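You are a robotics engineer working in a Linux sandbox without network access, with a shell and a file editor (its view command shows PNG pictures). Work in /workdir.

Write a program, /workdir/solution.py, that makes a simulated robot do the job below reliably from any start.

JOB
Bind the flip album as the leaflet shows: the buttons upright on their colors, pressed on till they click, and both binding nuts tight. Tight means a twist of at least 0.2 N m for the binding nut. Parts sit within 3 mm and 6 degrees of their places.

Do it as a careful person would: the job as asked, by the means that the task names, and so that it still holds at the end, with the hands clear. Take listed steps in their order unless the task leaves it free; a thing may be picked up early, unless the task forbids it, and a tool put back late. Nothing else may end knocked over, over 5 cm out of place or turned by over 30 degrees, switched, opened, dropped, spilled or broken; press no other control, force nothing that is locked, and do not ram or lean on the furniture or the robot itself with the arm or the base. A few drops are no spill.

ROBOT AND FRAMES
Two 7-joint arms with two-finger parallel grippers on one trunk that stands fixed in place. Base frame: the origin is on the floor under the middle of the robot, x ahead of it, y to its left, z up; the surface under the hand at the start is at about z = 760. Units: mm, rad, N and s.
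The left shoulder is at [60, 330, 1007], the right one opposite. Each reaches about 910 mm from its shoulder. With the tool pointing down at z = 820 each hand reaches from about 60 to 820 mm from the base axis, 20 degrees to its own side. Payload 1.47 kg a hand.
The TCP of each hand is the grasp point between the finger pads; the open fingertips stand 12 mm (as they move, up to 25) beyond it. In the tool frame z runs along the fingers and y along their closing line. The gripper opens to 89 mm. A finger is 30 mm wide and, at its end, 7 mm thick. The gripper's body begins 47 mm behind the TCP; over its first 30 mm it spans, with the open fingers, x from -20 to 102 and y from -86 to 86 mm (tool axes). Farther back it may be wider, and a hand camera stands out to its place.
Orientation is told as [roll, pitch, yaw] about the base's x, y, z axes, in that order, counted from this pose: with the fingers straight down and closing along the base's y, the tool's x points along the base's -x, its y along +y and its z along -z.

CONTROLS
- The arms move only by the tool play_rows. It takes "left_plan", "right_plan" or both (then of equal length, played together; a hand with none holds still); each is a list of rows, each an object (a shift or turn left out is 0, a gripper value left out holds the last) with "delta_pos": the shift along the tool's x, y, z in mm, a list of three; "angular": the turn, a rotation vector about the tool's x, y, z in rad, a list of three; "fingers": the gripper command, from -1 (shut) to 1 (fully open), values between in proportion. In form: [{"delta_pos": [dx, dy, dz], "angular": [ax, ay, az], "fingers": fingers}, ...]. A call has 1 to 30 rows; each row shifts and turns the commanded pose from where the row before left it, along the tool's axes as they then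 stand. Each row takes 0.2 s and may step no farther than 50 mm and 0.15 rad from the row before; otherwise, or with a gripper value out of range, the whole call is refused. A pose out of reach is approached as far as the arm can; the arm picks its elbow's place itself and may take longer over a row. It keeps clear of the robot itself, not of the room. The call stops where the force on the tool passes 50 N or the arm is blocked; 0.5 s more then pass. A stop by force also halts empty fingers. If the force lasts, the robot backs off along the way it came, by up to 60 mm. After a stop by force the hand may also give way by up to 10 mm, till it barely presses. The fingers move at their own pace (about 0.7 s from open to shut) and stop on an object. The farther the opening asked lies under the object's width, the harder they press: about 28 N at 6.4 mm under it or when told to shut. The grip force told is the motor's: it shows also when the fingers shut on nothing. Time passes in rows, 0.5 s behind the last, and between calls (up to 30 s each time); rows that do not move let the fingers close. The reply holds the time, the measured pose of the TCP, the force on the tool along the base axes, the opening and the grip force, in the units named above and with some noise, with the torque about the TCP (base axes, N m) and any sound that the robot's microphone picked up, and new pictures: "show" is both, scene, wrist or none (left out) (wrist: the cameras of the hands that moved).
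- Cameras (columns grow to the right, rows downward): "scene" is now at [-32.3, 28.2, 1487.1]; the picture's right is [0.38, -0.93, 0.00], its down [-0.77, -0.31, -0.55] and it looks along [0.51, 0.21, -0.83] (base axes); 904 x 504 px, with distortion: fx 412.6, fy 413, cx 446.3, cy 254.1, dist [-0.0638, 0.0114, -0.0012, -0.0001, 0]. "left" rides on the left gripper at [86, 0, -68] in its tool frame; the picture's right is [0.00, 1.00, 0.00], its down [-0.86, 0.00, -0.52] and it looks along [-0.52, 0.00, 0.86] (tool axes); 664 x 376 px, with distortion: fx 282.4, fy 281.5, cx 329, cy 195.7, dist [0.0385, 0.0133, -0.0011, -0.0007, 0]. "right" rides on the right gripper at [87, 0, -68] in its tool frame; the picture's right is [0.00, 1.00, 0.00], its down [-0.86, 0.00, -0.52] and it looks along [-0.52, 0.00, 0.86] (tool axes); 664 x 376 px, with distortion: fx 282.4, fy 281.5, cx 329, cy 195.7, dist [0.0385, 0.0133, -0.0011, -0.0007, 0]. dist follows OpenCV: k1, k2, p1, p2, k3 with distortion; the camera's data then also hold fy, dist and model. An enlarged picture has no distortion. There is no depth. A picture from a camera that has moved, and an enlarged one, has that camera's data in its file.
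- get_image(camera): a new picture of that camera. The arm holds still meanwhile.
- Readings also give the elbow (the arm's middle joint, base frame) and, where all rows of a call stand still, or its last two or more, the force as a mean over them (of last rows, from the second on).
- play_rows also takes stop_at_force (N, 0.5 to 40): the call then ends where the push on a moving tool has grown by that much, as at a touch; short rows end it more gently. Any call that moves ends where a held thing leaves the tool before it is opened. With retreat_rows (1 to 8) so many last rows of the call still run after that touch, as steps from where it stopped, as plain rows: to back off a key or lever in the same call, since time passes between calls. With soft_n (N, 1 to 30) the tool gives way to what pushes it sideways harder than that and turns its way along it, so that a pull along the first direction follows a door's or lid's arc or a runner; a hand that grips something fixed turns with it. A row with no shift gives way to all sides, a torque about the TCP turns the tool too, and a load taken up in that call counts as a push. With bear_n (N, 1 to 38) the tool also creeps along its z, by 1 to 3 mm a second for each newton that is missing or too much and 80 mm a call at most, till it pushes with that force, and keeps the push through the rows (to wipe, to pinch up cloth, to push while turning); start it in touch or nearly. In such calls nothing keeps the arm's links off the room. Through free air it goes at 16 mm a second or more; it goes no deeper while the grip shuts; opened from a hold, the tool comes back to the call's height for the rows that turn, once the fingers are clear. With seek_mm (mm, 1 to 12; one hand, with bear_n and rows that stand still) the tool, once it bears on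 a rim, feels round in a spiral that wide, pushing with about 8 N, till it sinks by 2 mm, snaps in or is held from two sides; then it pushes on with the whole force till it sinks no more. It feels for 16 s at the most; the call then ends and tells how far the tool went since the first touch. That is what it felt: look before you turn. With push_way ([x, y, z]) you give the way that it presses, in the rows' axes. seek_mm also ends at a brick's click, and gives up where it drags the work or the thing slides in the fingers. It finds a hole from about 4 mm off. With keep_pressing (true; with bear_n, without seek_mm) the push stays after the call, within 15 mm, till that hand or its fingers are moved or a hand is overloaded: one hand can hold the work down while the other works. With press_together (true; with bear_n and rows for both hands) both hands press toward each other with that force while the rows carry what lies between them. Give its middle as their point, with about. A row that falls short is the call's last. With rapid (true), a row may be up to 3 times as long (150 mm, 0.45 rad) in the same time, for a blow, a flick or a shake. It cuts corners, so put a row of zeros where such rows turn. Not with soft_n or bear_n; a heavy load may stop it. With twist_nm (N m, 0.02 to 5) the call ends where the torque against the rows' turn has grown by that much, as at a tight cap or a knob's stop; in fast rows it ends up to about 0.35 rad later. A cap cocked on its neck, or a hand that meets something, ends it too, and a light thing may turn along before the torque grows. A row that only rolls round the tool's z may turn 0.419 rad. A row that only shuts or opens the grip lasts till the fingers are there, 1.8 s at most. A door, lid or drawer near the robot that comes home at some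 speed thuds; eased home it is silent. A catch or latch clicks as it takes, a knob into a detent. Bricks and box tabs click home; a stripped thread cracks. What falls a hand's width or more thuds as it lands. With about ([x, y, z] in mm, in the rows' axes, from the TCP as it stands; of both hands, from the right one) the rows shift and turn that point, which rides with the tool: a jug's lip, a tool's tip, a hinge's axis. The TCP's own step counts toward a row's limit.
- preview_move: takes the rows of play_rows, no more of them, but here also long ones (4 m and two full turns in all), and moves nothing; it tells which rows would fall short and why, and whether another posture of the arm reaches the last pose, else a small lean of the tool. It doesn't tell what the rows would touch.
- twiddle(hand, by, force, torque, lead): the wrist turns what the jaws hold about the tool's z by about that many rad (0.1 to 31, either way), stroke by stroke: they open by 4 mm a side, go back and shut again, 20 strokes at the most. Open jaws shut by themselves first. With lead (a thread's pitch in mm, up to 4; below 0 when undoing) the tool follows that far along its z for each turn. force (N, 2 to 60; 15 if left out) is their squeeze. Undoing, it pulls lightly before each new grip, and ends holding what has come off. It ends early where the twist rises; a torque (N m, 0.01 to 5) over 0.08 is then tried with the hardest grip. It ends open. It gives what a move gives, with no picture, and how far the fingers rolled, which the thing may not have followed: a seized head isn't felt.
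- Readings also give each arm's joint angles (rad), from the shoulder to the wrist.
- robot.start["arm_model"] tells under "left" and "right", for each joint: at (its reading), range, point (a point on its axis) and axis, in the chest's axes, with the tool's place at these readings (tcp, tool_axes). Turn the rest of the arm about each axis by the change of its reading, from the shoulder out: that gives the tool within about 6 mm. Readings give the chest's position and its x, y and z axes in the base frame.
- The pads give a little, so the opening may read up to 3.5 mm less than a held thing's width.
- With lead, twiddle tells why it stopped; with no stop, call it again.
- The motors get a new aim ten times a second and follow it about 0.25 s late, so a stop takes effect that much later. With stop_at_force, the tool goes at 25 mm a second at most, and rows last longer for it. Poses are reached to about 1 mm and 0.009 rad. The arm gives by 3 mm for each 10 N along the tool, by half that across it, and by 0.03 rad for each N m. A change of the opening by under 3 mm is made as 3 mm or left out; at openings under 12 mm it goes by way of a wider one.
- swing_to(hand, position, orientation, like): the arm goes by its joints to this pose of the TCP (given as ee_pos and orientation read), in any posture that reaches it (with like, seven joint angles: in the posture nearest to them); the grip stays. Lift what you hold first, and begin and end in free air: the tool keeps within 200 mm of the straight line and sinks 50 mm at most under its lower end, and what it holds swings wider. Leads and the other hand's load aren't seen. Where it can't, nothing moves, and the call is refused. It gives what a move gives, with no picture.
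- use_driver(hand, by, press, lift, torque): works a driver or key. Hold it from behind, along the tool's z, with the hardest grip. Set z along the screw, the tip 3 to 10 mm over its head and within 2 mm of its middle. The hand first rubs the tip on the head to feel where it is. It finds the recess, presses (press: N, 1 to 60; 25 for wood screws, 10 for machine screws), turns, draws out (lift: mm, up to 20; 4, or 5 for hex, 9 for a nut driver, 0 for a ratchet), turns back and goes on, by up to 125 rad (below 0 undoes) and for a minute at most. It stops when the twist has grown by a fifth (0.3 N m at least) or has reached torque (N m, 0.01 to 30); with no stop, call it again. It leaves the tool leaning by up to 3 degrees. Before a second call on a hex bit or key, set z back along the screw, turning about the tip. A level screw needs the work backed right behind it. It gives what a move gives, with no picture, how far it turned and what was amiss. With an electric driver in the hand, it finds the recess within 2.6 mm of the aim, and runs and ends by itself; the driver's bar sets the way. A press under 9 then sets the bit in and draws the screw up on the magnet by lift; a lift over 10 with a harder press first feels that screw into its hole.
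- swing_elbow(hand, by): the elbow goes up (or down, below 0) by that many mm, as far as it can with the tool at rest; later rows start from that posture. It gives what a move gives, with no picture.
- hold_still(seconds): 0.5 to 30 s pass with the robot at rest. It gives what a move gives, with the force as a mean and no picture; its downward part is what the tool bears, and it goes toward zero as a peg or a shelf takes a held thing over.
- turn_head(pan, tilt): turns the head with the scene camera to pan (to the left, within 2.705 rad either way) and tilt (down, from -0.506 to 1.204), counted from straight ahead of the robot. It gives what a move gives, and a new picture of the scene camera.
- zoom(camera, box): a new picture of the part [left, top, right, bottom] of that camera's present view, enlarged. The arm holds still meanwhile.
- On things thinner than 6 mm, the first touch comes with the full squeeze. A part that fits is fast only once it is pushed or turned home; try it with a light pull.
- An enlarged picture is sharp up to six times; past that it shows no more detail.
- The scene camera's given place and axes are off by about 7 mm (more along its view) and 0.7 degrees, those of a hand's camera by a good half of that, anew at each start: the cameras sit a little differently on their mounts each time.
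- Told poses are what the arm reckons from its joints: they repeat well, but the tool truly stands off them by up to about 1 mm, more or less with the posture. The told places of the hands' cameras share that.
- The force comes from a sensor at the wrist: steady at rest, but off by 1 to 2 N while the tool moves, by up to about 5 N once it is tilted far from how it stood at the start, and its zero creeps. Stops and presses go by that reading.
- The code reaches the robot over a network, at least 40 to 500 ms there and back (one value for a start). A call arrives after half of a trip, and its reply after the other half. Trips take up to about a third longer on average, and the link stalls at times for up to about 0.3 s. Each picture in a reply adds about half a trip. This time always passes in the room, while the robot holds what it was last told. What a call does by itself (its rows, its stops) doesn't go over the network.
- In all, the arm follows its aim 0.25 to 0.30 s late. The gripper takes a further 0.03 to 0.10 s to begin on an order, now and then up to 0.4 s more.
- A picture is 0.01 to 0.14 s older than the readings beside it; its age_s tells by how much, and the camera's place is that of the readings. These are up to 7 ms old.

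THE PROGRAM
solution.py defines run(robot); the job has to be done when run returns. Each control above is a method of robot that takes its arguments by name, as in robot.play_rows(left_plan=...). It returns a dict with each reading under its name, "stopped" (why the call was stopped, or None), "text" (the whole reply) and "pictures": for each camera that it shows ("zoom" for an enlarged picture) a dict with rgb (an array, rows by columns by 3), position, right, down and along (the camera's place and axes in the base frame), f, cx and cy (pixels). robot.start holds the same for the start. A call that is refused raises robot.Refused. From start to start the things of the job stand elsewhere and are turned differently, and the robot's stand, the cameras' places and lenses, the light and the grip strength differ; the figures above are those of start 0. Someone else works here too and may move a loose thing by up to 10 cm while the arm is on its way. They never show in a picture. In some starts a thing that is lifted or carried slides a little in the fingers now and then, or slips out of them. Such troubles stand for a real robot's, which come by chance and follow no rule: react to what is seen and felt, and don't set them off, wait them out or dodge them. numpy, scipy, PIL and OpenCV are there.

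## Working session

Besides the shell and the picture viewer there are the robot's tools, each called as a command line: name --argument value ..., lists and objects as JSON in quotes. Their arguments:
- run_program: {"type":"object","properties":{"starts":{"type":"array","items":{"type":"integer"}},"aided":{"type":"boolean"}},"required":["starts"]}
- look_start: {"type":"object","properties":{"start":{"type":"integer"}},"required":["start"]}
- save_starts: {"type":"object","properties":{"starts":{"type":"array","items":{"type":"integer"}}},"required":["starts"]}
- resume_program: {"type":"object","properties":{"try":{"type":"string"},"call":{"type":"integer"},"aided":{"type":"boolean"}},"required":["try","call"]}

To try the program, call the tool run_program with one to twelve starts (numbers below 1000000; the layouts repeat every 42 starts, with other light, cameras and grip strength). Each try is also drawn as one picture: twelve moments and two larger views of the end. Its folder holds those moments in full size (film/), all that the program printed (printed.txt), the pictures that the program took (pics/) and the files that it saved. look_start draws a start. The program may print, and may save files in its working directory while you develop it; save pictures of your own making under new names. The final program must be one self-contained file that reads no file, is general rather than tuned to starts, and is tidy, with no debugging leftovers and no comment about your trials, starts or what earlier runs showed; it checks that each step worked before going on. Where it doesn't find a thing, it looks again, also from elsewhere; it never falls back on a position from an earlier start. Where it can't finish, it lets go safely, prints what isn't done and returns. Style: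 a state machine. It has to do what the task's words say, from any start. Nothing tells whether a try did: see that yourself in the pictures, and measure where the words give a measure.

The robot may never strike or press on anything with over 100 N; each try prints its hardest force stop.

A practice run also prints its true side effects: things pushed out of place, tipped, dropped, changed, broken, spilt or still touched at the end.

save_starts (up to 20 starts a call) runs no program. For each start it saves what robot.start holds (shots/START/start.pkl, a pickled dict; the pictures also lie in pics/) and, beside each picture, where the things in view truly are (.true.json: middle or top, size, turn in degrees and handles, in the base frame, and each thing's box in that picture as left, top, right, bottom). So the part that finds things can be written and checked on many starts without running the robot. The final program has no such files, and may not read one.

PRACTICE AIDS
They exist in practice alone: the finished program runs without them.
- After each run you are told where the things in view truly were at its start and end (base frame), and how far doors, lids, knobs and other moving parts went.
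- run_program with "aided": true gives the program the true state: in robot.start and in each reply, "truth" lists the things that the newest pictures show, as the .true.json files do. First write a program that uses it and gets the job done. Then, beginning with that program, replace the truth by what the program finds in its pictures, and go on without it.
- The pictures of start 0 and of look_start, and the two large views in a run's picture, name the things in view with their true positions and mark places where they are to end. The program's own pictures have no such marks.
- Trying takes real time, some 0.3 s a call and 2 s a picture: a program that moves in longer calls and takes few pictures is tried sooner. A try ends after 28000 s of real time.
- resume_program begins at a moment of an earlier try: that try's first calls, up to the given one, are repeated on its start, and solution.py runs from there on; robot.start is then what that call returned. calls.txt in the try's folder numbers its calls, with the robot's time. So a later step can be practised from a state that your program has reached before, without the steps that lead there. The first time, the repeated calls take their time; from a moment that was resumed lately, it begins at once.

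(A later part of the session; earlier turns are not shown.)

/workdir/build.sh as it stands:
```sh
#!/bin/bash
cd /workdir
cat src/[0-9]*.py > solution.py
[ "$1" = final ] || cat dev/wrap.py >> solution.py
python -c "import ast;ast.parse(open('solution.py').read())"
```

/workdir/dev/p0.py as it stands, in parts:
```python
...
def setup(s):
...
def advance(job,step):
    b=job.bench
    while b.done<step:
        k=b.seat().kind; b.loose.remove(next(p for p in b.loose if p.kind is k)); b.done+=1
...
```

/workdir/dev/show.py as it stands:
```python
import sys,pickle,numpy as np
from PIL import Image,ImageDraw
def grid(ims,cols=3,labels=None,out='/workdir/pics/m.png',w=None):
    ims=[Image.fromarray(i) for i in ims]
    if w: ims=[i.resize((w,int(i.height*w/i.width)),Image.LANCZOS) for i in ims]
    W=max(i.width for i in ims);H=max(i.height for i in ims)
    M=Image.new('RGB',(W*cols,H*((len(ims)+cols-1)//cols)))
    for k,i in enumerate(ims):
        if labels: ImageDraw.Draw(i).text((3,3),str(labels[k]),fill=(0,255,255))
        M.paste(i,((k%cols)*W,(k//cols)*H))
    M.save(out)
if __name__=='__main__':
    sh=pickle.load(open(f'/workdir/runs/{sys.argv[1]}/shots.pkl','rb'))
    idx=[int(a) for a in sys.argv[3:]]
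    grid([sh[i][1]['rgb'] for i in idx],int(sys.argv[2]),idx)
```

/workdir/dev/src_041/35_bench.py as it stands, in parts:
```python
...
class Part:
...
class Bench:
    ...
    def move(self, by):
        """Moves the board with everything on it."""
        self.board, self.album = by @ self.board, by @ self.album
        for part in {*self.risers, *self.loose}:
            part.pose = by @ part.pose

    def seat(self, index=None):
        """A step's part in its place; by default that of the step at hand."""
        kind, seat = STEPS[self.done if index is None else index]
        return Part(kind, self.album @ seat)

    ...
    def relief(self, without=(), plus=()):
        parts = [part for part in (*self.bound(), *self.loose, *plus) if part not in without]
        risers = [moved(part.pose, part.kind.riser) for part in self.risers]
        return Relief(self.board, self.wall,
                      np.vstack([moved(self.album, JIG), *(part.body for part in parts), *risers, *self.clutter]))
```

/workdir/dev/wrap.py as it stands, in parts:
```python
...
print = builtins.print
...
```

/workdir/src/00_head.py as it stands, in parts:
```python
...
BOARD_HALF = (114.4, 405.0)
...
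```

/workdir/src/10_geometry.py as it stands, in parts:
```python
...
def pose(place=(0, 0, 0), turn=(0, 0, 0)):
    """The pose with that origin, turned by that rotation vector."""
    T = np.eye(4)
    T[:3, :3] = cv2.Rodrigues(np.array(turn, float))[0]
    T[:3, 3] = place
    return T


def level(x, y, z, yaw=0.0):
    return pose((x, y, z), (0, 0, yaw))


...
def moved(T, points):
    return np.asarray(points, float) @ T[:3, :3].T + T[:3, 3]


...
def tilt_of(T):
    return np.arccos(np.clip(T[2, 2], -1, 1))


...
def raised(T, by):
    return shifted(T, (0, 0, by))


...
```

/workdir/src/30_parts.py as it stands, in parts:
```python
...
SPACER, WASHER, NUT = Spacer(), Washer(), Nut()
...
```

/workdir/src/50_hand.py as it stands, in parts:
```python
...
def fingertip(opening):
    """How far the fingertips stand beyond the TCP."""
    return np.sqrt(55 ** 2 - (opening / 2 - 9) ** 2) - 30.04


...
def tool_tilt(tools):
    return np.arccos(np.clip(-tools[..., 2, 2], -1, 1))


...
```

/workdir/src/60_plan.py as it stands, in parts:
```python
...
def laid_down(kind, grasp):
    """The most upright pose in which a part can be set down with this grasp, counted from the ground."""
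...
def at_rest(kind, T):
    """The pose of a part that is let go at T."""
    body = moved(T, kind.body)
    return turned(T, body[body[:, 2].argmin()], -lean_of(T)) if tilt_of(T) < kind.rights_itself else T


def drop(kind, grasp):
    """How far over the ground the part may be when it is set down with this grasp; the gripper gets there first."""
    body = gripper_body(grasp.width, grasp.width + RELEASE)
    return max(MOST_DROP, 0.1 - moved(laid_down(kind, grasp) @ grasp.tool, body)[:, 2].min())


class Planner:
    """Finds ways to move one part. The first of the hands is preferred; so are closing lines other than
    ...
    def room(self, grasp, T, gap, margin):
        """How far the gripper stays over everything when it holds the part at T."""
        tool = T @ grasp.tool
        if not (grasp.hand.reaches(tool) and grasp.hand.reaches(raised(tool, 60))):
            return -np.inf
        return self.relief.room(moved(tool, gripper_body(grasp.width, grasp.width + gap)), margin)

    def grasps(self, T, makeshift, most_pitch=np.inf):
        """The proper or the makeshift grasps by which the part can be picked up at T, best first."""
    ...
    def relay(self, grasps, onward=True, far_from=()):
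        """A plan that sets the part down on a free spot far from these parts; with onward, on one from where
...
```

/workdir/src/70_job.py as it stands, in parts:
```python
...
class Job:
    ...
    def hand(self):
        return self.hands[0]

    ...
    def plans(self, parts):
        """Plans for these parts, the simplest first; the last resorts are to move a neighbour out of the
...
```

```bash
cd /workdir; sed -n 301,560p src/70_job.py; cat dev/wrap.py; cat dev/exp_drop.py
```

```text
        """Looks whether the part sits in its place, and helps it there if it is on its way."""
        bench, kind = self.bench, self.bench.seat().kind
        _, rest = kind.heights(STEPS[bench.done].seat)
        score, miss = self.seating(rest)
        started = score >= kind.least_score - 0.15 and np.hypot(*miss[:2, 3]) < 4
        if started and kind.seated(miss) and (self.fast or not rest):
            self.skew = yaw_of(miss)
            if kind in BUTTONS and score >= kind.least_score and abs(self.skew) > MOST_SKEW:
                self.relays += 1
                return self.swivel if self.relays <= MAX_RELAYS else self.give_up
            bench.done, bench.clutter, bench.wall = bench.done + 1, [], WALL_X
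            self.begin_step()
            return self.choose
        if self.helps < 2 and (started or not (rest or self.helps)):
            self.helps += 1
            return self.tighten if kind is NUT else self.push
        if not (started and kind is NUT):
            self.placing, self.fast, self.helps, self.last_seen = False, False, 0, bench.seat()
        raise Setback(f'the {kind.name} is not in its place')

    def search(self):
        """Looks for a part that is missing for the step at hand, till a find stands a close look."""
        bench, false = self.bench, []
        for sighting in self.finds(false):
            part = settled(sighting, bench.relief(), 4)
            if self.examine(part, heading(self.hand.pose)):
                bench.loose.append(part)
                return self.choose
            false.append(part)
        bench.wall = WALL_X + WALL_GAPS
        self.setbacks += 3
        raise Setback(f'the {bench.seat().kind.name} is nowhere to be seen')

    def recover(self):
        """Lifts the hand clear and takes the job up again."""
        if self.bench is None:
            return self.survey
        hand = self.hand
        if hand.lost:
            self.last_seen, hand.lost = hand.lost, None
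        self.withdraw()
        if hand.wound:
            self.park()
        if hand.load:
            self.placing = False
            return self.carry if self.plan and self.setbacks % 4 else self.unload
        if not self.bench.registered:
            return self.register
        return self.check if self.placing else self.search if self.last_seen else self.choose

    def give_up(self):
        """Sets down what the hand holds, if need be right where it is, and tells what is left undone."""
        hand = self.hand
        with suppress(Setback):
            for state in (self.withdraw, self.unload, self.carry, self.set_down) if hand.load else ():
                state()
        with suppress(Setback):
            if hand.load:
                hand.approach(raised(hand.aim, TABLE_Z - hand.pose[2, 3]), UP, (0,))
                hand.release()
            if self.bench:
                self.withdraw()
                self.park()
        print('Not done:', ', '.join(step.kind.name for step in STEPS[self.bench.done if self.bench else 0:]))

    def finish(self):
        with suppress(Setback):
            self.park()
        print('The album is bound.')

    # ------------------------------------------------------------ what the states share

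    def begin_step(self):
        self.setbacks = self.misses = self.helps = self.relays = 0
        self.shunned = []       # closing lines along which a grasp has failed
        self.placing = False    # whether the part may be in the album by now
        self.fast = False       # whether the button has been pressed on, or the nut turned tight
        self.skew = 0.0         # how far the part has shown to be turned in its place
        self.last_seen = None   # a part that has gone missing, as it was last seen

    def plans(self, parts):
        """Plans for these parts, the simplest first; the last resorts are to move a neighbour out of the
        way, and to drag the part, which comes first once several grasps have failed."""
        planners = [Planner(self.bench, self.hands, self.shunned, part) for part in parts]
        part = parts[0]
        if len(self.shunned) > 2:
            yield planners[0].drag()
        for makeshift in (False, True):
            yield from (planner.direct(planner.part.pose, makeshift) for planner in planners)
            yield from (planner.relay(planner.grasps(planner.part.pose, makeshift)) for planner in planners)
        if part.seen_by:
            if not any(planners[0].grasps(part.pose, False)):
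                yield from self.clearings(part, lambda planner: any(planner.grasps(part.pose, False)))
            yield planners[0].drag()
            yield from self.clearings(part, Planner.drag)

    def clearings(self, part, gets_on):
        """Plans that move a neighbour of a part away, if a planner gets on without it, or without all the nearest."""
        near = sorted(set(self.bench.loose) - {part}, key=lambda other: apart(part.pose, other.pose))[:3]
        for group in (*([other] for other in near), near):
            for other in group if gets_on(Planner(self.bench, self.hands, [], part, group)) else ():
                planner = Planner(self.bench, self.hands, self.shunned, other)
                yield planner.relay(planner.grasps(other.pose, False), onward=False, far_from=[part])

    def across_album(self, place):
        """The tool's pose at this place, with the fingers closing across the row of buttons."""
        tools = [tool_at(place, yaw_of(self.bench.album) + turn) for turn in ACROSS]
        return min(tools, key=lambda tool: abs(self.hand.roll(tool)) + 9 * (not self.hand.reaches(tool)))

    def press_down(self):
        """Presses straight down till something clicks or the push is as hard as a button can need."""
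        hand, lowest = self.hand, self.bench.seat().pose[2, 3] + fingertip(self.hand.opening) - 12
        self.link.heard = ''
        for _ in range(4):
            hard = hand.go(raised(hand.aim, -8), 0.8, stop_at_force=PRESS - hand.push) or hand.push > PRESS - 5
            self.fast = 'snap' in self.link.heard or (hard and self.helps > 0)
            if hard or self.fast or hand.pose[2, 3] < lowest:
                break
        hand.ease()

    def examine(self, part, first_heading):
        """Measures a loose part from near by. Returns whether it is there, and not one that is known already."""
        bench = self.bench
        twins = [other for other in bench.bound() + bench.loose if other.kind is part.kind and other is not part]
        headings, (x, y, z) = [first_heading, first_heading + np.pi / 2], part.pose[:3, 2]
        if not part.kind.round and abs(z) < 0.95:
            headings.insert(0, np.arctan2(-y * z, -x * z))  # the camera faces a part that leans
        with suppress(OutOfSight):
            for turn in headings:
                view = self.inspect(part, 22, turn)
                sighting = measure_loose(view, part)
                if sighting.score >= part.kind.least_score and not any(same_place(sighting.part, twin) for twin in twins):
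                    bench.update(part, sighting)
                    bench.clutter.append(find_clutter(view, bench, part))
                    part.seen_by.append(self.hand)
                    return True
        return False

    def seating(self, highest):
        """How clearly the step's part shows in its place or up to so far over it, and its pose counted from that
        place. Unless it clearly sits well, it is looked at from three sides."""
        fits = []
        for turn in (0, np.pi / 2, -np.pi / 2):
            view = self.inspect(self.bench.seat(), 12, heading(self.hand.pose) + turn)
            seat = self.bench.seat()
            higher = [raised(seat.pose, height) for height in span(0, highest, 3.5)[1:]]
            score, seen, _ = measure(view, seat, 4, seat.kind.yaws(np.pi if seat.kind.round else 0.05), higher)
            fits.append((score, np.linalg.inv(seat.pose) @ seen.pose))
            if score >= seat.kind.least_score and seat.kind.seated(fits[-1][1]):
                return fits[-1]
        return max(fits, key=lambda fit: fit[0])

    def forget(self, part):
        """Has a part searched for anew."""
        self.last_seen = part
        self.bench.loose.remove(part)

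    def withdraw(self):
        """Lifts the hand straight up till it and its load are over everything near."""
        hand = self.hand
        room = self.bench.relief().room(moved(hand.pose, hand.body()), 8)
        if room < 2 * CLEARANCE:
            hand.go(raised(hand.aim, min(2 * CLEARANCE - room, 70)), 8.0)

    def park(self):
        hand = self.hand
        if hand.wound or apart(hand.pose, hand.rest_pose()) > 20:
            with suppress(Setback):
                hand.travel(hand.rest_pose(), self.bench.relief())
            hand.straighten()

    def employ(self, hand):
        """Puts a hand to work while the other one rests."""
        if hand is not self.hand:
            self.park()
            self.hands.reverse()
            self.bench.album = levelled(self.bench.album, ALBUM_Z)  # each arm reckons heights a little differently
        if not hand.calibrated:
            place = moved(self.bench.board, (-30, np.clip(hand.shoulder[1] - self.bench.board[1, 3], -250, 0), 130))
            hand.travel(tool_at(place, hand.side * np.pi / 2 + 0.2 * self.setbacks), self.bench.relief())
            hand.calibrate()

    def inspect(self, part, margin, first_heading, distance=110):
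        """A view of a part from near by, with the hand at work if that gets there."""
        relief, target = self.bench.relief(without=[part]), np.array([*part.middle[:2], part.body[:, 2].max()])
        for hand in list(self.hands):
            tool = next(viewpoints(hand, relief, target, first_heading, distance), None)
            if tool is not None:
                self.employ(hand)
                hand.travel(tool, self.bench.relief(plus=[part]), LOOKING_OPENING)
                return hand.view_past(part.body[::7], margin)
        raise OutOfSight(f'no hand gets a view of the {part.kind.name}')

    def head_views(self):
        """Enlarged pictures along the board, and the board's pose as the head camera has it."""
        for turn in (None, (0.0, 0.95), (0.4, 0.95), (-0.4, 0.95)):
            reply = self.link.call('turn_head', pan=turn[0], tilt=turn[1]) if turn else self.link.call('get_image', camera='scene')
            wide = View(reply['pictures']['scene'])
            board = find_board(wide)
            if board is not None:
                views = [View(self.link.zoom('scene', wide.camera, moved(board, lattice([-150, 160], [y - 150, y + 150], [0]))))
                         for y in TILES]
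                return views, fit_board(views, board)
        raise Setback('the board is not in sight')

    def head_charts(self, views, board):
        relief = self.bench.relief(without=self.bench.loose)
        for view in views:
            view.camera = self.bench.board @ np.linalg.inv(board) @ view.camera
        return [Chart(view, relief, (0, y, CHART_HEIGHT), (relief.wall + 6, 175)) for view, y in zip(views, TILES)]

    def hand_charts(self, x, y, first_heading):
        """Charts of the ground round this place of the board, and of the album's top."""
        bench = self.bench
        margin, top = 70 if bench.seat().kind.round else 110, bench.top_sheet().pose[2, 3] - BOARD_Z
        view = self.inspect(Part(WASHER, bench.board @ level(x, y, 70)), margin, first_heading + np.pi * self.setbacks, 120)
        relief = bench.relief(without=bench.loose)
        return [Chart(view, relief, (x, y, CHART_HEIGHT), (170, 170)), Chart(view, relief, (0, 0, top + 6), (50, 80))]

    def finds(self, false):
        """Sightings of what may be the missing part, other than the false ones: round the place where it was
        last seen, from the head, and all along the board."""
        bench, lost, self.last_seen = self.bench, self.last_seen, None
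        wanted, near = Counter({bench.seat().kind: 2}), []

        def known():
            return bench.bound() + bench.loose + false

        for turn in ACROSS if lost else ():
            x, y, _ = moved(np.linalg.inv(bench.board), lost.middle)
            charts = self.hand_charts(np.clip(x, -60, 60), np.clip(y, -400, 400), turn)
            yield from sightings(charts, wanted, known())
            if not lost.kind.round:
                yield from find_fallen(charts[0], lost, known(), 0)
                near.append(charts[0])
        for chart in near if bench.seat().kind in SHEETS else ():
            yield from find_fallen(chart, lost, known(), np.pi)
        self.park()
        yield from sightings(self.head_charts(*self.head_views()), wanted, known())
        for y in span(-360, 360, 120):
            yield from sightings(self.hand_charts(0, y, np.pi / 2), wanted, known())


def run(robot):
    Job(robot).run()


# ================================================================ development wrapper
import pickle, time, traceback, builtins
print = builtins.print
np.set_printoptions(precision=2, suppress=True, linewidth=220)
_log = open('log.txt', 'w')
_job = None
_views = []
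def log(*a):
    builtins.print(f"{_job.link.now['t']:7.1f}", *a, file=_log, flush=True)
def desc(T): return f'{T[:3,3]} yaw {np.degrees(yaw_of(T)):.1f} lean {np.round(np.degrees(lean_of(T)[:2]),1)}'
def truth_of(part):
    n = part.kind.name
    tt = [t for t in (_job.link.now.get('truth') or []) if t['name'].split()[0] == n.split()[0] or n in t['name']]
    if not tt: return ''
    c = part.middle + (part.pose[:3, 2] * 3 if 'page' in n else part.pose[:3, 2] * 2.2 if 'cover' in n else 0)
    t = min(tt, key=lambda t: np.linalg.norm(c - t['centre']))
    return f"| err {c - t['centre']} true yaw {t['yaw']} tilt {t['tilt']}"
def keep(tag, view, kind, T):
    _views.append(dict(tag=tag, t=_job.link.now['t'], jpg=cv2.imencode('.png', view.rgb)[1], camera=view.camera, f=view.f, centre=view.centre,
                       hidden=cv2.imencode('.png', view.hidden)[1], kind=kind, T=T, done=_job.bench.done, album=_job.bench.album, truth=_job.link.now.get('truth'), tool=_job.hand.pose, opening=_job.hand.opening))
_measure, _find_album, _sightings, _find_mark = measure, find_album, sightings, find_mark
_quiet = [False]
def measure(view, part, *a, **k):
    s = _measure(view, part, *a, **k)
    if not _quiet[0]:
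        d = np.linalg.inv(part.pose) @ s.part.pose
        log(f'   measure#{len(_views)}', part.kind.name, f'{s.score:.2f}', 'shift', s.part.pose[:3, 3] - part.pose[:3, 3], f'turn {np.degrees(turn_of(d))}', desc(s.part.pose), truth_of(s.part))
        keep('measure', view, part.kind.name, (part.pose, s.part.pose))
    return s
_measure_loose = measure_loose
def measure_loose(view, part):
    q, _quiet[0] = _quiet[0], True
    try: s = _measure_loose(view, part)
    finally: _quiet[0] = q
    if not q:
        log(f'   measure#{len(_views)}', part.kind.name, f'{s.score:.2f}', 'shift', s.part.middle - part.middle, f'tilt {np.degrees(tilt_of(s.part.pose)):.0f}', desc(s.part.pose), truth_of(s.part))
        keep('measure', view, part.kind.name, (part.pose, s.part.pose))
    return s
def find_mark(hand, outline, T, *within):
    global locate
    l0 = locate
    def l1(view, *a, **k):
        o = l0(view, *a, **k)
        log(f'   mark#{len(_views)} {o[1]:.2f} shift', o[0][:3, 3] - T[:3, 3]); keep('mark', view, outline.__name__, (T, o[0])); return o
    locate = l1
    try: return _find_mark(hand, outline, T, *within)
    finally: locate = l0
def find_album(hand, bench, within):
    T = _find_album(hand, bench, within)
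    log('   album shift', T[:3, 3] - bench.album[:3, 3], desc(T))
    return T
_refine = refine
def refine(views, outline, T, spread, reaches):
    o = _refine(views, outline, T, spread, reaches)
    if tuple(reaches) == (0.8, 0.5, 0.3):
        k = _job.hand.load.kind
        log(f'   holes#{len(_views)} {o[1]:.2f} shift', o[0][:3, 3] - T[:3, 3], 'turn', np.degrees(turn_of(np.linalg.inv(T) @ o[0])), truth_of(Part(k, o[0])))
        for v in views: keep('holes', v, k.name, (T, o[0]))
    return o
def sightings(charts, wanted, known):
    _quiet[0] = True
    try: out = _sightings(charts, wanted, known)
    finally: _quiet[0] = False
    log(f'   sightings#{len(_views)}', len(out), 'of', sum(wanted.values()), 'missing', [k.name for k in wanted - Counter(s.part.kind for s in out)])
    for s in out:
        if len(out) < 6 or s.part.kind.round: log('      ', s.part.kind.name, f'{s.score:.2f}', desc(np.linalg.inv(_job.bench.board) @ s.part.pose), f'tilt {np.degrees(tilt_of(s.part.pose)):.0f}')
    for c in charts: keep('chart', c.view, 'chart', (c.relief.board, c.frame))
    return out
_find_fallen = find_fallen
def find_fallen(chart, part, known, roll):
    view = chart.view
    out = _find_fallen(chart, part, known, roll)
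    for s in out: log(f'   fallen#{len(_views)}', part.kind.name, f'{s.score:.2f}', 'shift', s.part.middle - part.middle, desc(s.part.pose), truth_of(s.part))
    keep('fallen', view, part.kind.name, (part.pose, out[0].part.pose if out else part.pose))
    return out
def run(robot):
    global _job, print
    job = _job = Job(robot)
    call = job.link.call
    ncalls = [0]
    def logged(control, **k):
        r = call(control, **k); ncalls[0] += 1
        h = next((n for n in ('left', 'right') if n + '_plan' in k or k.get('hand') == n), None)
        if h:
            log(f'      c{ncalls[0]}', control[:4], h[0], len(k.get(h + '_plan', [])), k.get('stop_at_force', k.get('twist_nm', '')), np.array(r[h + '_ee_pos']), np.array(r[h + '_orientation']), 'F', np.array(r[h + '_ft_force']), 'w', r[h + '_gripper_width'], r[h + '_grasp_force'],
                r.get('heard') or '', f"q {np.round(r[h + '_joint angles'], 1)}" if len(k.get(h + '_plan', [])) > 10 or control == 'swing_elbow' else '', f"Tz {r[h + '_torque'][2]}" if job.bench and job.bench.done > 15 else '', r.get('fingers rolled', ''), (r['stopped'] or '')[:110])
        return r
    job.link.call = logged
    def traced(name):
        f = getattr(job, name)
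        def g():
            log(name.upper(), f'step {job.bench.done if job.bench else -1} (after call {ncalls[0]})')
            t0 = time.process_time()
            try: nxt = f()
            except Setback as e:
                log('!! SETBACK', e)
                if 'no way' in str(e):
                    b = job.bench; P = lambda ps: [(p.kind.name, p.pose) for p in ps]
                    pickle.dump(dict(board=b.board, album=b.album, done=b.done, wall=b.wall, loose=P(b.loose), risers=P(b.risers), part=P([job.last_seen]), now={k: v for k, v in job.link.now.items() if k != 'pictures'}), open(f"noway{int(job.link.now['t'])}.pkl", 'wb'))
                raise
            if name == 'choose' and job.plan and job.bench.done < 18:
                p = job.plan; g_ = p.grasp
                log('   plan', p.part.kind.name, g_.hand.name, p.way.upper(), 'gap', g_.gap, 'w', g_.width, 'G', desc(g_.tool @ DOWN), 'tool', desc(p.part.pose @ g_.tool @ DOWN), 'goal', desc(p.goal), f'cpu {time.process_time()-t0:.1f}')
            if name == 'calibrate': pass
            return nxt
        return g
    for name in 'survey register choose look drag pick carry unload slide set_down align insert press push swivel start_nut tighten let_go check search recover give_up finish'.split():
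        if hasattr(job, name): setattr(job, name, traced(name))
    print_ = print
    print = lambda *a: None if str(a[0]).startswith('Setback') else print_(*a)
    try: job.run()
    except Exception:
        log(traceback.format_exc()); print(traceback.format_exc()[-600:])
    log('END', job.bench and job.bench.done)
    pickle.dump(_views, open('views.pkl', 'wb'))

# ---- experiment: drop parts on the way
_carry = Job.carry
_dropped = set()
def carry_(self):
    hand, link = self.hand, self.link
    if not hasattr(self, 'rng'): self.rng = np.random.default_rng(int(abs(link.robot.start['left_ee_pos'][0] * 1000 + link.robot.start['right_ee_pos'][1] * 77)) + DROP_SEED)
    step = self.bench.done
    if step in _dropped: return _carry(self)
    _dropped.add(step)
    if self.rng.random() > (0.7 if step > 9 else DROP_P): return _carry(self)
    call = link.call
    def dropping(control, **k):
        rows = k.get(hand.name + '_plan')
        if rows:
            link.call = call
            n = int(self.rng.integers(len(rows)))
            rows[n]['fingers'] = finger_command(hand.load.width + 12)
            k[hand.name + '_plan'] = rows[:n + 2]
            log('DROP', hand.load.kind.name, n, 'of', len(rows))
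        return call(control, **k)
    link.call = dropping
    try: return _carry(self)
    finally: link.call = call
Job.carry = carry_
DROP_P, DROP_SEED = 0.45, 1
```

```bash
cd /workdir; cat dev/p0.py; cat dev/t2.py; cat dev/p5.py; cat dev/exp_nut.py; cat dev/exp_flip.py
```

```text
from lib import *
class R:
    start=pickle.load(open('/workdir/shots/0/start.pkl','rb'))
KINDS={k.name:k for k in [BACK_COVER,*SHEETS,*BUTTONS,SPACER,WASHER,NUT]}
import os
def setup(s):
    job=Job(R)
    if not os.path.exists(f'/tmp/bench{s}.pkl'):
        vs,B,tr=pickle.load(open(f'/tmp/head{s}.pkl','rb'))
        job.bench=b=Bench(B); L=[]
        for g in sightings(job.head_charts(vs,B),b.wanted(),b.bound()):
            _,part,view=g
            if len(part.kind.riser):
                b.risers.append(Part(part.kind, view.slid(levelled(part.pose), RISER_Z + part.kind.depth))); b.loose.append(b.risers[-1])
            else: b.loose.append(settled(g,b.relief(),15))
        pickle.dump((B,[(p.kind.name,p.pose) for p in b.loose]),open(f'/tmp/bench{s}.pkl','wb'))
    B,L=pickle.load(open(f'/tmp/bench{s}.pkl','rb'))
    job.bench=b=Bench(B)
    for n,T in L:
        b.loose.append(Part(KINDS[n],T))
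        if len(KINDS[n].riser): b.risers.append(b.loose[-1])
    return job
def advance(job,step):
    b=job.bench
    while b.done<step:
        k=b.seat().kind; b.loose.remove(next(p for p in b.loose if p.kind is k)); b.done+=1
if __name__=='__main__':
    for s in (0,1,2,3,5,6,7,9,11,12,13,17):
        job=setup(s); b=job.bench
        print(s,np.round(b.board[:2,3]),' | '.join(f'{p.kind.name[:3]} {np.round(moved(np.linalg.inv(b.board),p.pose[:3,3])).astype(int)} t{np.degrees(tilt_of(p.pose)):.0f}' for p in b.loose if not len(p.kind.riser)).replace('  ',' '))
from p0 import *
job=setup(3); b=job.bench
print(b.album[:3,3])
b.move(level(425.6,230.9,0)@np.linalg.inv(levelled(b.album,0)))
advance(job,4); b.loose.remove(next(p for p in b.loose if p.kind is SPACER))
part=Part(SPACER,level(469.6,212.3,772,-0.005)); b.loose.append(part); part.seen_by=list(job.hands)
for p in b.loose: print(p.kind.name,moved(np.linalg.inv(b.board),p.pose[:3,3]).round())
pl=Planner(b,job.hands,[],part)
print(pl.drag())
for d in (60,80,100,120,140):
    for s in (1,-1):
        g=shifted(part.pose,(0,s*d,0)); print(s*d,pl.relief.room(moved(g,SPACER.body[::5])),pl.relief.room(part.body[::5]+span(4,d,4)[:,None,None]*np.array([0,s,0])).min(),any(pl.grasps(g,False)),any(pl.grasps(g,True)))
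t0=time.time(); p=next(filter(None,job.plans([part]))); print(p.part.kind.name,p.way,moved(np.linalg.inv(b.board),p.goal[:3,3]),time.time()-t0)
from p0 import *
rng=np.random.default_rng(int(sys.argv[1]))
for it in range(int(sys.argv[2])):
    job=setup(0); b=job.bench
    dx,dy=rng.choice([-50,0,50,100,150]),rng.choice([-200,-100,-50,0,50])
    b.move(level(dx,dy,0))
    advance(job,rng.integers(18)); k=b.seat().kind
    b.loose.remove(next(p for p in b.loose if p.kind is k))
    for tries in range(300):
        T=level(rng.uniform(-100,100),rng.uniform(-160,160),k.depth,rng.uniform(-np.pi,np.pi) if k.round else rng.normal(0,0.1))
        part=Part(k,b.board@T); r=b.relief()
        if r.room(part.body)>-0.5 and (r.room(part.body,10)<-0.5 or not k.round and k is not SPACER): break
    else: continue
    out=f'{k.name[:5]} step {b.done} {dx} {dy} {T[:2,3].round()}:'
    for n in range(7):
        b.loose.append(part); part.seen_by=list(job.hands)
        t0=time.time(); plan=next(filter(None,job.plans([part])),None); dt=time.time()-t0
        b.loose.remove(part)
        if plan is None: out+=f' NONE({dt:.0f}s)'; break
        if plan.part is not part: out+=' OTHER'; break
        g=plan.grasp; h=moved(plan.goal,k.body)[:,2].min()-BOARD_Z
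        out+=f' {plan.way} {g.hand.name[0]}[w{g.width:.0f} tip{moved(g.tool,(0,0,fingertip(g.width)))[2]:.1f} {(np.linalg.inv(b.board)@plan.goal)[:2,3].round()} {dt:.0f}s]'
        if plan.way=='bind': break
        part=Part(k,raised(plan.goal,-h))
    print(out,flush=True)

# ---- experiment: nuts only
_reg = Job.register
def _register(self):
    nxt = _reg(self); self.bench.done = 16; return nxt
Job.register = _register
def nut_yaw(self, tag=''):
    hand, seat = self.hand, self.bench.seat()
    _quiet[0] = True
    v = hand.view_past(seat.body[::7], 6)
    s = measure(v, seat, 3, NUT.yaws(0.2), [raised(seat.pose, h) for h in (1.5,)])
    _quiet[0] = False
    tr = [(t['yaw'], t['centre']) for t in (self.link.now.get('truth') or []) if 'nut' in t['name'] and np.hypot(*(np.array(t['centre'][:2]) - seat.pose[:2, 3])) < 10]
    log('   NUT', tag, f'{s.score:.2f} yaw15 {np.degrees(yaw_of(s.part.pose)) % 15:.1f} z {s.part.pose[2,3]:.1f} tool {np.degrees(heading(hand.pose)):.1f} Tz {hand.reading("torque")[2]}', tr)
def _tighten(self):
    hand, seat, width = self.hand, self.bench.seat().pose, 2 * NUT.radius
    tool = tool_at(seat[:3, 3] + UP * (fingertip(width) - 7), hand.bearing(hand.pose) - np.pi)
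    hand.travel(raised(tool, 25), self.bench.relief(plus=[Part(NUT, raised(seat, 7))]), width + 12)
    hand.approach(tool, UP, (0,))
    def back():
        hand.grip(width + 12); hand.go(tool)
    for _ in range(3):
        r = self.link.call('twiddle', hand=hand.name, by=18, torque=0.08, lead=1.0); hand.aim = hand.pose
        log(r['text'][:900].replace('\n', ' | '))
        back()
        if r['stopped']: break
    nut_yaw(self, 'seated')
    if self.bench.done == 16:
        for stroke in range(2):
            hand.grip(0)
            for T in screwing(hand.aim, seat[:3, 3], 1.2 if not stroke else 0.5, 0.1 if not stroke else 0.05):
                hand.play([T]); nut_yaw(self, 'slow')
            back(); nut_yaw(self, 'after slow')
        for lim, step in ((0.2, 0.06), (0.24, 0.06), (0.28, 0.06), (0.4, 0.06), (0.4, 0.15), (0.4, 0.4)):
            hand.grip(0)
            hand.play(screwing(hand.aim, seat[:3, 3], 1.2, step), twist_nm=lim)
            back(); nut_yaw(self, f'after {lim} {step}')
    else:
        for lim in (0.15, 0.2, 0.25, 0.3, 0.4):
            r = self.link.call('twiddle', hand=hand.name, by=3, torque=lim, lead=1.0, force=60); hand.aim = hand.pose
            back(); nut_yaw(self, f'after twiddle {lim}')
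    hand.grip(0)
    for k in range(1, 9):
        hand.play([pose(seat[:3, 3], (0, 0, 0.04)) @ pose(-seat[:3, 3]) @ hand.aim]); nut_yaw(self, 'undo')
    back()
    self.fast = True
    self.withdraw()
    return self.check
Job.tighten = _tighten

# ---- experiment: overturn parts, then right them
_reg, _laid, _choose = Job.register, laid_down, Job.choose
def flip(job, part, pitch, angle):
    global laid_down
    kind = part.kind; holds = kind.holds
    centre, width = holds[0].centre, holds[0].width
    log('FLIP', kind.name, pitch, angle)
    def laid(kind, grasp):
        T = pose(turn=angle * grasp.tool[:3, 1]); return raised(T, -moved(T, kind.body)[:, 2].min())
    try:
        job.part, job.plan = part, None
        job.look()
        for rep in range(2):
            kind.holds = [Hold(centre, ALL_ROUND, width, (3, 1.5, 0.5), (0, -4, 4, -8), 0, (pitch,))]; grips.cache_clear(); laid_down = laid
            planner = Planner(job.bench, job.hands, [], part)
            planner.leads_on = lambda T: moved(np.linalg.inv(job.bench.board), T[:3, 3])[0] < 10 and abs(moved(np.linalg.inv(job.bench.board), T[:3, 3])[1]) > 0
            job.plan = planner.relay(planner.grasps(part.pose, False)) or planner.relay(planner.grasps(part.pose, False), False)
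            if job.plan is None: log('no plan'); return None
            if job.plan.grasp.hand in part.seen_by: break
            job.look()
        p = job.plan; log('   plan', p.grasp.hand.name, 'tool', desc(p.part.pose @ p.grasp.tool @ DOWN), 'goal', desc(p.goal @ p.grasp.tool @ DOWN))
        job.pick(); job.carry(); job.set_down(); job.relays = 0; job.bench.clutter = []
        return job.bench.loose[-1]
    except Setback as e:
        log('!! flip setback', e); job.withdraw()
        if job.hand.load: job.hand.release()
    finally:
        kind.holds = holds; grips.cache_clear(); laid_down = _laid
_todo = []
def _register(self):
    nxt = _reg(self); b = self.bench
    near = lambda k: sorted((p for p in b.loose if p.kind is k), key=lambda p: abs(moved(np.linalg.inv(b.board), p.middle)[0]))
    nuts = near(NUT); out = []
    for part, script in ((nuts[0], ((-0.5, np.pi / 2), (-0.5 - np.pi / 2, np.pi))), (nuts[-1], ((-0.4, 0.9),)),
                         (near(BUTTONS[0])[0], ((-0.37, np.pi / 2), (-0.5 - np.pi / 2, np.pi))), (near(BUTTONS[3])[0], ((-0.37, np.pi / 2),))):
        kind = part.kind
        for pitch, angle in script:
            if part is not None and (tilt_of(part.pose) < 2): part = flip(self, part, pitch, angle)
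    for p in [p for p in b.loose if p.kind in (NUT, BUTTONS[0], BUTTONS[3])]:
        log('FORGET', p.kind.name, p.middle, np.degrees(tilt_of(p.pose)).round(), np.linalg.inv(b.board)[:2] @ [*p.middle, 1]); b.loose.remove(p)
    self.park()
    for y in (-240, -120, 0, 120, 240):
        sightings([self.hand_chart(0, y, np.pi / 2)], Counter({NUT: 2, BUTTONS[0]: 1, BUTTONS[3]: 1}), b.loose)
    _todo.extend([BUTTONS[0], BUTTONS[3], NUT, NUT])
    next_one(self)
    return nxt
_done = []
def next_one(self):
    self.begin_step()
    if not _todo: self.bench.done = len(STEPS); return
    kind = _todo.pop(0); self.bench.done = [s.kind for s in STEPS].index(kind) + (kind is NUT and not _todo)
def choose_(self):
    nxt = _choose(self)
    if self.bench.done < len(STEPS) and self.plan and self.plan.way=='bind' and self.part.seen_by:
        log('RIGHTED', self.part.kind.name, desc(self.part.pose))
        self.part.kind = type(self.part.kind).__new__(type(self.part.kind)); self.part.kind.__dict__.update(self.bench.seat().kind.__dict__)
        next_one(self); return self.choose
    return nxt
Job.register, Job.choose = _register, choose_
Job.give_up = lambda self: (next_one(self), self.choose)[1]
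```

```bash
cd /workdir; ./build.sh; cat dev/lib.py; ls /tmp/*.pkl | head -40; cat > dev/p6.py <<'EOF'
from p0 import *
rng=np.random.default_rng(int(sys.argv[1]))
mode=sys.argv[3]
for it in range(int(sys.argv[2])):
    job=setup(0); b=job.bench
    dx,dy=rng.choice([-50,0,50,100,150]),rng.choice([-200,-100,-50,0,50])
    b.move(level(dx,dy,0))
    advance(job,rng.choice([14,15]) if mode=='washer' else rng.choice([1,3,5,7,9,9])); k=b.seat().kind
    b.loose.remove(next(p for p in b.loose if p.kind is k))
    for tries in range(3000):
        T=level(rng.uniform(-100,100),rng.uniform(-200,200),0,rng.uniform(-np.pi,np.pi) if k.round else rng.normal(0,0.2))@pose(turn=(0,np.pi,0))
        if not k.round:
            r=b.relief()
            if k.name=='front cover': T=T@pose(turn=(0,0.0,0))
        T=raised(T,-moved(T,k.body)[:,2].min())
        part=Part(k,b.board@T); r=b.relief()
        if r.room(part.body)>-0.5 and np.all(np.abs(moved(T,k.body)[:,0])<BOARD_HALF[0]): break
    else: continue
    out=f'{k.name[:5]} step {b.done} {dx} {dy} {T[:2,3].round()}:'
    for n in range(7):
        b.loose.append(part); part.seen_by=list(job.hands)
        t0=time.time(); plan=next(filter(None,job.plans([part])),None); dt=time.time()-t0
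        b.loose.remove(part)
        if plan is None: out+=f' NONE({dt:.0f}s)'; break
        if plan.part is not part: out+=' OTHER'; break
        g=plan.grasp; h=b.relief().room(moved(plan.goal,k.body))
        out+=f'\n     {plan.way} {g.hand.name[0]}[w{g.width:.0f} tip{moved(g.tool,(0,0,fingertip(g.width)))[2]:.1f} tooltilt {np.degrees(tool_tilt(part.pose@g.tool)):.0f}>{np.degrees(tool_tilt(plan.goal@g.tool)):.0f} part {np.degrees(tilt_of(plan.goal)):.0f} h {h:.1f} {(np.linalg.inv(b.board)@plan.goal)[:3,3].round()} {dt:.0f}s]'
        if plan.way=='bind': break
        part=Part(k,at_rest(k,raised(plan.goal,-h)) if plan.way=='relay' else plan.goal)
    print(out,flush=True)
EOF
cd dev; export OMP_NUM_THREADS=1; (timeout 500 python p6.py 1 8 washer > /tmp/a.txt 2>&1 &) ; timeout 500 python p6.py 1 8 sheet > /tmp/b.txt 2>&1; sleep 5; cat /tmp/a.txt /tmp/b.txt
```

```text
import sys,pickle,glob,time; sys.path.insert(0,'/workdir/dev')
import numpy as np, cv2
from scipy.spatial.transform import Rotation
from scipy import ndimage
from show import grid
np.set_printoptions(precision=2,suppress=True,linewidth=200)
FAINTEST_EDGE=0.8; FAIR_EDGE=3.0; CLEAR_EDGE=5.0
for f in sorted(glob.glob('/workdir/src/[0-9]*.py')): exec(compile(open(f).read(),f,'exec'))
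def load(run,name='shots'): return pickle.load(open(f'/workdir/runs/{run}/{name}.pkl','rb'))
def draw(view,T,outline,im=None,col=(0,255,255),gam=0.7):
    im=(255*(view.rgb/255.)**gam).astype(np.uint8) if im is None else im
    P,_=outline(view,moved(np.linalg.inv(T),view.camera[:3,3]))
    for u,v in view.project(moved(T,P)):
        if abs(u)<1e4 and abs(v)<1e4: cv2.circle(im,(int(u*16),int(v*16)),14,col,-1,cv2.LINE_AA,4)
    return im
def desc(T): return f'{T[:3,3]} yaw {np.degrees(yaw_of(T)):.1f} lean {np.degrees(lean_of(T)[:2])}'
_t=np.arcsin(0.5175)
MOUNT0=pose((86.55,0,-67.5)); MOUNT0[:3,:3]=np.array([[0,1,0],[-np.cos(_t),0,-np.sin(_t)],[-np.sin(_t),0,np.cos(_t)]]).T
def gridded(v,T,half,res,step=10,gam=0.7):
    im=(255*(v.flattened(T,half,res)[0]/255.)**gam).astype(np.uint8)[::-1,::-1].copy(); ov=im.copy(); H,W=im.shape[:2]
    for x in range(-int(half[0]//step)*step,int(half[0])+1,step):
        r=int(round(H//2-x/res)); cv2.line(ov,(0,r),(W,r),(0,255,255),1); cv2.putText(im,str(x),(0,r),0,0.4,(255,255,255))
    for y in range(-int(half[1]//step)*step,int(half[1])+1,step):
        r=int(round(W//2-y/res)); cv2.line(ov,(r,0),(r,H),(0,255,255),1); cv2.putText(im,str(y),(r,12),0,0.4,(255,255,255))
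    return cv2.addWeighted(im,0.75,ov,0.25,0)
def C0():
    e=np.load('/workdir/dev/e0.npy'); M=MOUNT0.copy(); M[:3,3]=np.array([86.6,0,-67])+e[:3]+[0,0,1.25]; M[:3,:3]=cv2.Rodrigues(e[3:6])[0]@M[:3,:3]
    N=MOUNT0.copy(); N[:3,3]=[86.6,0,-67]
    return np.linalg.inv(N)@M
/tmp/avg.pkl
/tmp/bench0.pkl
/tmp/bench1.pkl
/tmp/bench11.pkl
/tmp/bench12.pkl
/tmp/bench13.pkl
/tmp/bench17.pkl
/tmp/bench2.pkl
/tmp/bench3.pkl
/tmp/bench5.pkl
/tmp/bench6.pkl
/tmp/bench7.pkl
/tmp/bench9.pkl
/tmp/btn.pkl
/tmp/btn2.pkl
/tmp/fallen.pkl
/tmp/head0.pkl
/tmp/head1.pkl
/tmp/head11.pkl
/tmp/head12.pkl
/tmp/head13.pkl
/tmp/head17.pkl
/tmp/head2.pkl
/tmp/head3.pkl
/tmp/head4.pkl
/tmp/head5.pkl
/tmp/head6.pkl
/tmp/head7.pkl
/tmp/head8.pkl
/tmp/head9.pkl
/tmp/round.pkl
washe step 15 50 -50 [-15. 131.]:
     relay l[w17 tip-0.3 tooltilt 0>0 part 180 h 0.0 [   1. -290.    9.] 0s]
     relay l[w17 tip-0.3 tooltilt 0>0 part 180 h 0.0 [   1. -290.    9.] 0s]
     relay l[w17 tip-0.3 tooltilt 0>0 part 180 h 0.0 [   1. -290.    9.] 0s]
     relay l[w17 tip-0.3 tooltilt 0>0 part 180 h 0.0 [   1. -290.    9.] 0s]
     relay l[w17 tip-0.3 tooltilt 0>0 part 180 h 0.0 [   1. -290.    9.] 0s]
     relay l[w17 tip-0.3 tooltilt 0>0 part 180 h 0.0 [   1. -290.    9.] 0s]
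     relay l[w17 tip-0.3 tooltilt 0>0 part 180 h 0.0 [   1. -290.    9.] 0s]
washe step 15 150 0 [-94. 101.]:
     relay l[w17 tip-0.3 tooltilt 0>0 part 180 h 0.0 [ -43. -290.    9.] 0s]
     relay l[w17 tip-0.3 tooltilt 0>0 part 180 h 0.0 [ -43. -290.    9.] 0s]
     relay l[w17 tip-0.3 tooltilt 0>0 part 180 h 0.0 [ -43. -290.    9.] 0s]
     relay l[w17 tip-0.3 tooltilt 0>0 part 180 h 0.0 [ -43. -290.    9.] 0s]
     relay l[w17 tip-0.3 tooltilt 0>0 part 180 h 0.0 [ -43. -290.    9.] 0s]
     relay l[w17 tip-0.3 tooltilt 0>0 part 180 h 0.0 [ -43. -290.    9.] 0s]
     relay l[w17 tip-0.3 tooltilt 0>0 part 180 h 0.0 [ -43. -290.    9.] 0s]
front step 9 50 -50 [  10. -189.]:
     relay r[w58 tip-6.0 tooltilt 39>72 part 69 h 0.0 [   0. -150.   57.] 1s]
     bind l[w5 tip0.5 tooltilt 0>0 part 0 h -15.9 [ 0.  0. 55.] 0s]
orang step 7 150 50 [ 75. -11.]:
     drag l[w10 tip-1.8 tooltilt 0>0 part 180 h 0.0 [ 75. -86.   6.] 1s]
     drag l[w10 tip-1.8 tooltilt 0>0 part 180 h 0.0 [ 70. -72.   6.] 2s]
     drag l[w10 tip-1.8 tooltilt 0>0 part 180 h 0.0 [ 64. -86.   6.] 1s]
     drag l[w10 tip-1.8 tooltilt 0>0 part 180 h 0.0 [ 79. -86.   6.] 1s]
     drag l[w10 tip-1.8 tooltilt 0>0 part 180 h 0.0 [ 68. -76.   6.] 1s]
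     drag l[w10 tip-1.8 tooltilt 0>0 part 180 h 0.0 [ 68. -91.   6.] 1s]
     drag l[w10 tip-1.8 tooltilt 0>0 part 180 h 0.0 [ 83. -91.   6.] 1s]
front step 9 150 -200 [ -1. 189.]:
     drag l[w10 tip-2.6 tooltilt 0>0 part 180 h 0.0 [  8. 212.   4.] 0s]
     relay l[w58 tip-5.1 tooltilt 34>72 part 74 h 0.0 [  0. 150.  58.] 1s]
     bind l[w5 tip0.5 tooltilt 0>0 part 0 h -15.9 [ 0.  0. 55.] 0s]
front step 9 100 -50 [  22. -186.]:
     relay r[w58 tip-5.1 tooltilt 34>72 part 74 h 0.0 [   0. -150.   58.] 1s]
     bind l[w5 tip0.5 tooltilt 0>0 part 0 h -15.9 [ 0.  0. 55.] 0s]
purpl step 5 0 0 [   2. -142.]:
     relay l[w58 tip-5.1 tooltilt 34>72 part 74 h 0.0 [  30. -150.   58.] 1s]
     bind l[w58 tip-1.5 tooltilt 0>0 part 0 h -31.5 [ 0.  0. 38.] 0s]
cream step 3 50 50 [  17. -174.]: OTHER
front step 9 150 -100 [  23. -185.]:
     relay r[w58 tip-5.1 tooltilt 34>72 part 74 h 0.0 [   0. -150.   58.] 1s]
     bind r[w5 tip0.5 tooltilt 0>0 part 0 h -15.9 [ 0.  0. 55.] 0s]
cream step 3 -50 50 [ 71. -27.]:
     drag l[w10 tip-1.8 tooltilt 0>0 part 180 h 0.0 [ 85. -21.   6.] 0s]
     drag l[w10 tip-1.8 tooltilt 0>0 part 180 h 0.0 [85. -6.  6.] 1s]
     drag l[w10 tip-1.8 tooltilt 0>0 part 180 h 0.0 [ 79. -20.   6.] 1s]
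     drag l[w10 tip-1.8 tooltilt 0>0 part 180 h 0.0 [85. -6.  6.] 1s]
     drag l[w10 tip-1.8 tooltilt 0>0 part 180 h 0.0 [ 79. -20.   6.] 2s]
     drag l[w10 tip-1.8 tooltilt 0>0 part 180 h 0.0 [85. -6.  6.] 1s]
     drag l[w10 tip-1.8 tooltilt 0>0 part 180 h 0.0 [ 79. -20.   6.] 1s]
```

```bash
cd /workdir/dev; cat /tmp/a.txt | tail -20; cat > t7.py <<'EOF'
from p0 import *
job=setup(0); b=job.bench; b.move(level(50,-50,0)); advance(job,15)
b.loose.remove(next(p for p in b.loose if p.kind is WASHER))
part=Part(WASHER,b.board@level(1,-290,9)@pose(turn=(0,np.pi,0)))
pl=Planner(b,job.hands,[],part)
gs=list(pl.grasps(part.pose,False)); print(len(gs))
for g in gs[:400:20]:
    T=laid_down(WASHER,g); print(g.hand.name,np.degrees(tool_tilt(g.tool)).round(),np.degrees(tilt_of(T)).round(),drop(WASHER,g),np.degrees(tool_tilt(T@g.tool)).round(), g.gap)
print(pl.relay(iter(gs)),pl.relay(iter(gs),False))
EOF
python t7.py
```

```text
     relay l[w17 tip-0.3 tooltilt 0>0 part 180 h 0.0 [   1. -290.    9.] 0s]
     relay l[w17 tip-0.3 tooltilt 0>0 part 180 h 0.0 [   1. -290.    9.] 0s]
     relay l[w17 tip-0.3 tooltilt 0>0 part 180 h 0.0 [   1. -290.    9.] 0s]
washe step 15 150 0 [-94. 101.]:
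     relay l[w17 tip-0.3 tooltilt 0>0 part 180 h 0.0 [ -43. -290.    9.] 0s]
     relay l[w17 tip-0.3 tooltilt 0>0 part 180 h 0.0 [ -43. -290.    9.] 0s]
     relay l[w17 tip-0.3 tooltilt 0>0 part 180 h 0.0 [ -43. -290.    9.] 0s]
     relay l[w17 tip-0.3 tooltilt 0>0 part 180 h 0.0 [ -43. -290.    9.] 0s]
     relay l[w17 tip-0.3 tooltilt 0>0 part 180 h 0.0 [ -43. -290.    9.] 0s]
     relay l[w17 tip-0.3 tooltilt 0>0 part 180 h 0.0 [ -43. -290.    9.] 0s]
     relay l[w17 tip-0.3 tooltilt 0>0 part 180 h 0.0 [ -43. -290.    9.] 0s]
washe step 14 150 -100 [-39. -19.]: NONE(44s)
washe step 14 100 -100 [-59. -95.]:
     relay l[w17 tip-0.3 tooltilt 0>0 part 180 h 0.0 [ -87. -290.    9.] 0s]
     relay l[w17 tip-0.3 tooltilt 0>0 part 180 h 0.0 [ -87. -290.    9.] 0s]
     relay l[w17 tip-0.3 tooltilt 0>0 part 180 h 0.0 [ -87. -290.    9.] 0s]
     relay l[w17 tip-0.3 tooltilt 0>0 part 180 h 0.0 [ -87. -290.    9.] 0s]
     relay l[w17 tip-0.3 tooltilt 0>0 part 180 h 0.0 [ -87. -290.    9.] 0s]
     relay l[w17 tip-0.3 tooltilt 0>0 part 180 h 0.0 [ -87. -290.    9.] 0s]
     relay l[w17 tip-0.3 tooltilt 0>0 part 180 h 0.0 [ -87. -290.    9.] 0s]
44
left 146.0 74.0 17.878494197178878 72.0 12
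left 141.0 69.0 17.916279421198173 72.0 6
right 141.0 69.0 17.6009570588029 72.0 6
None None
```

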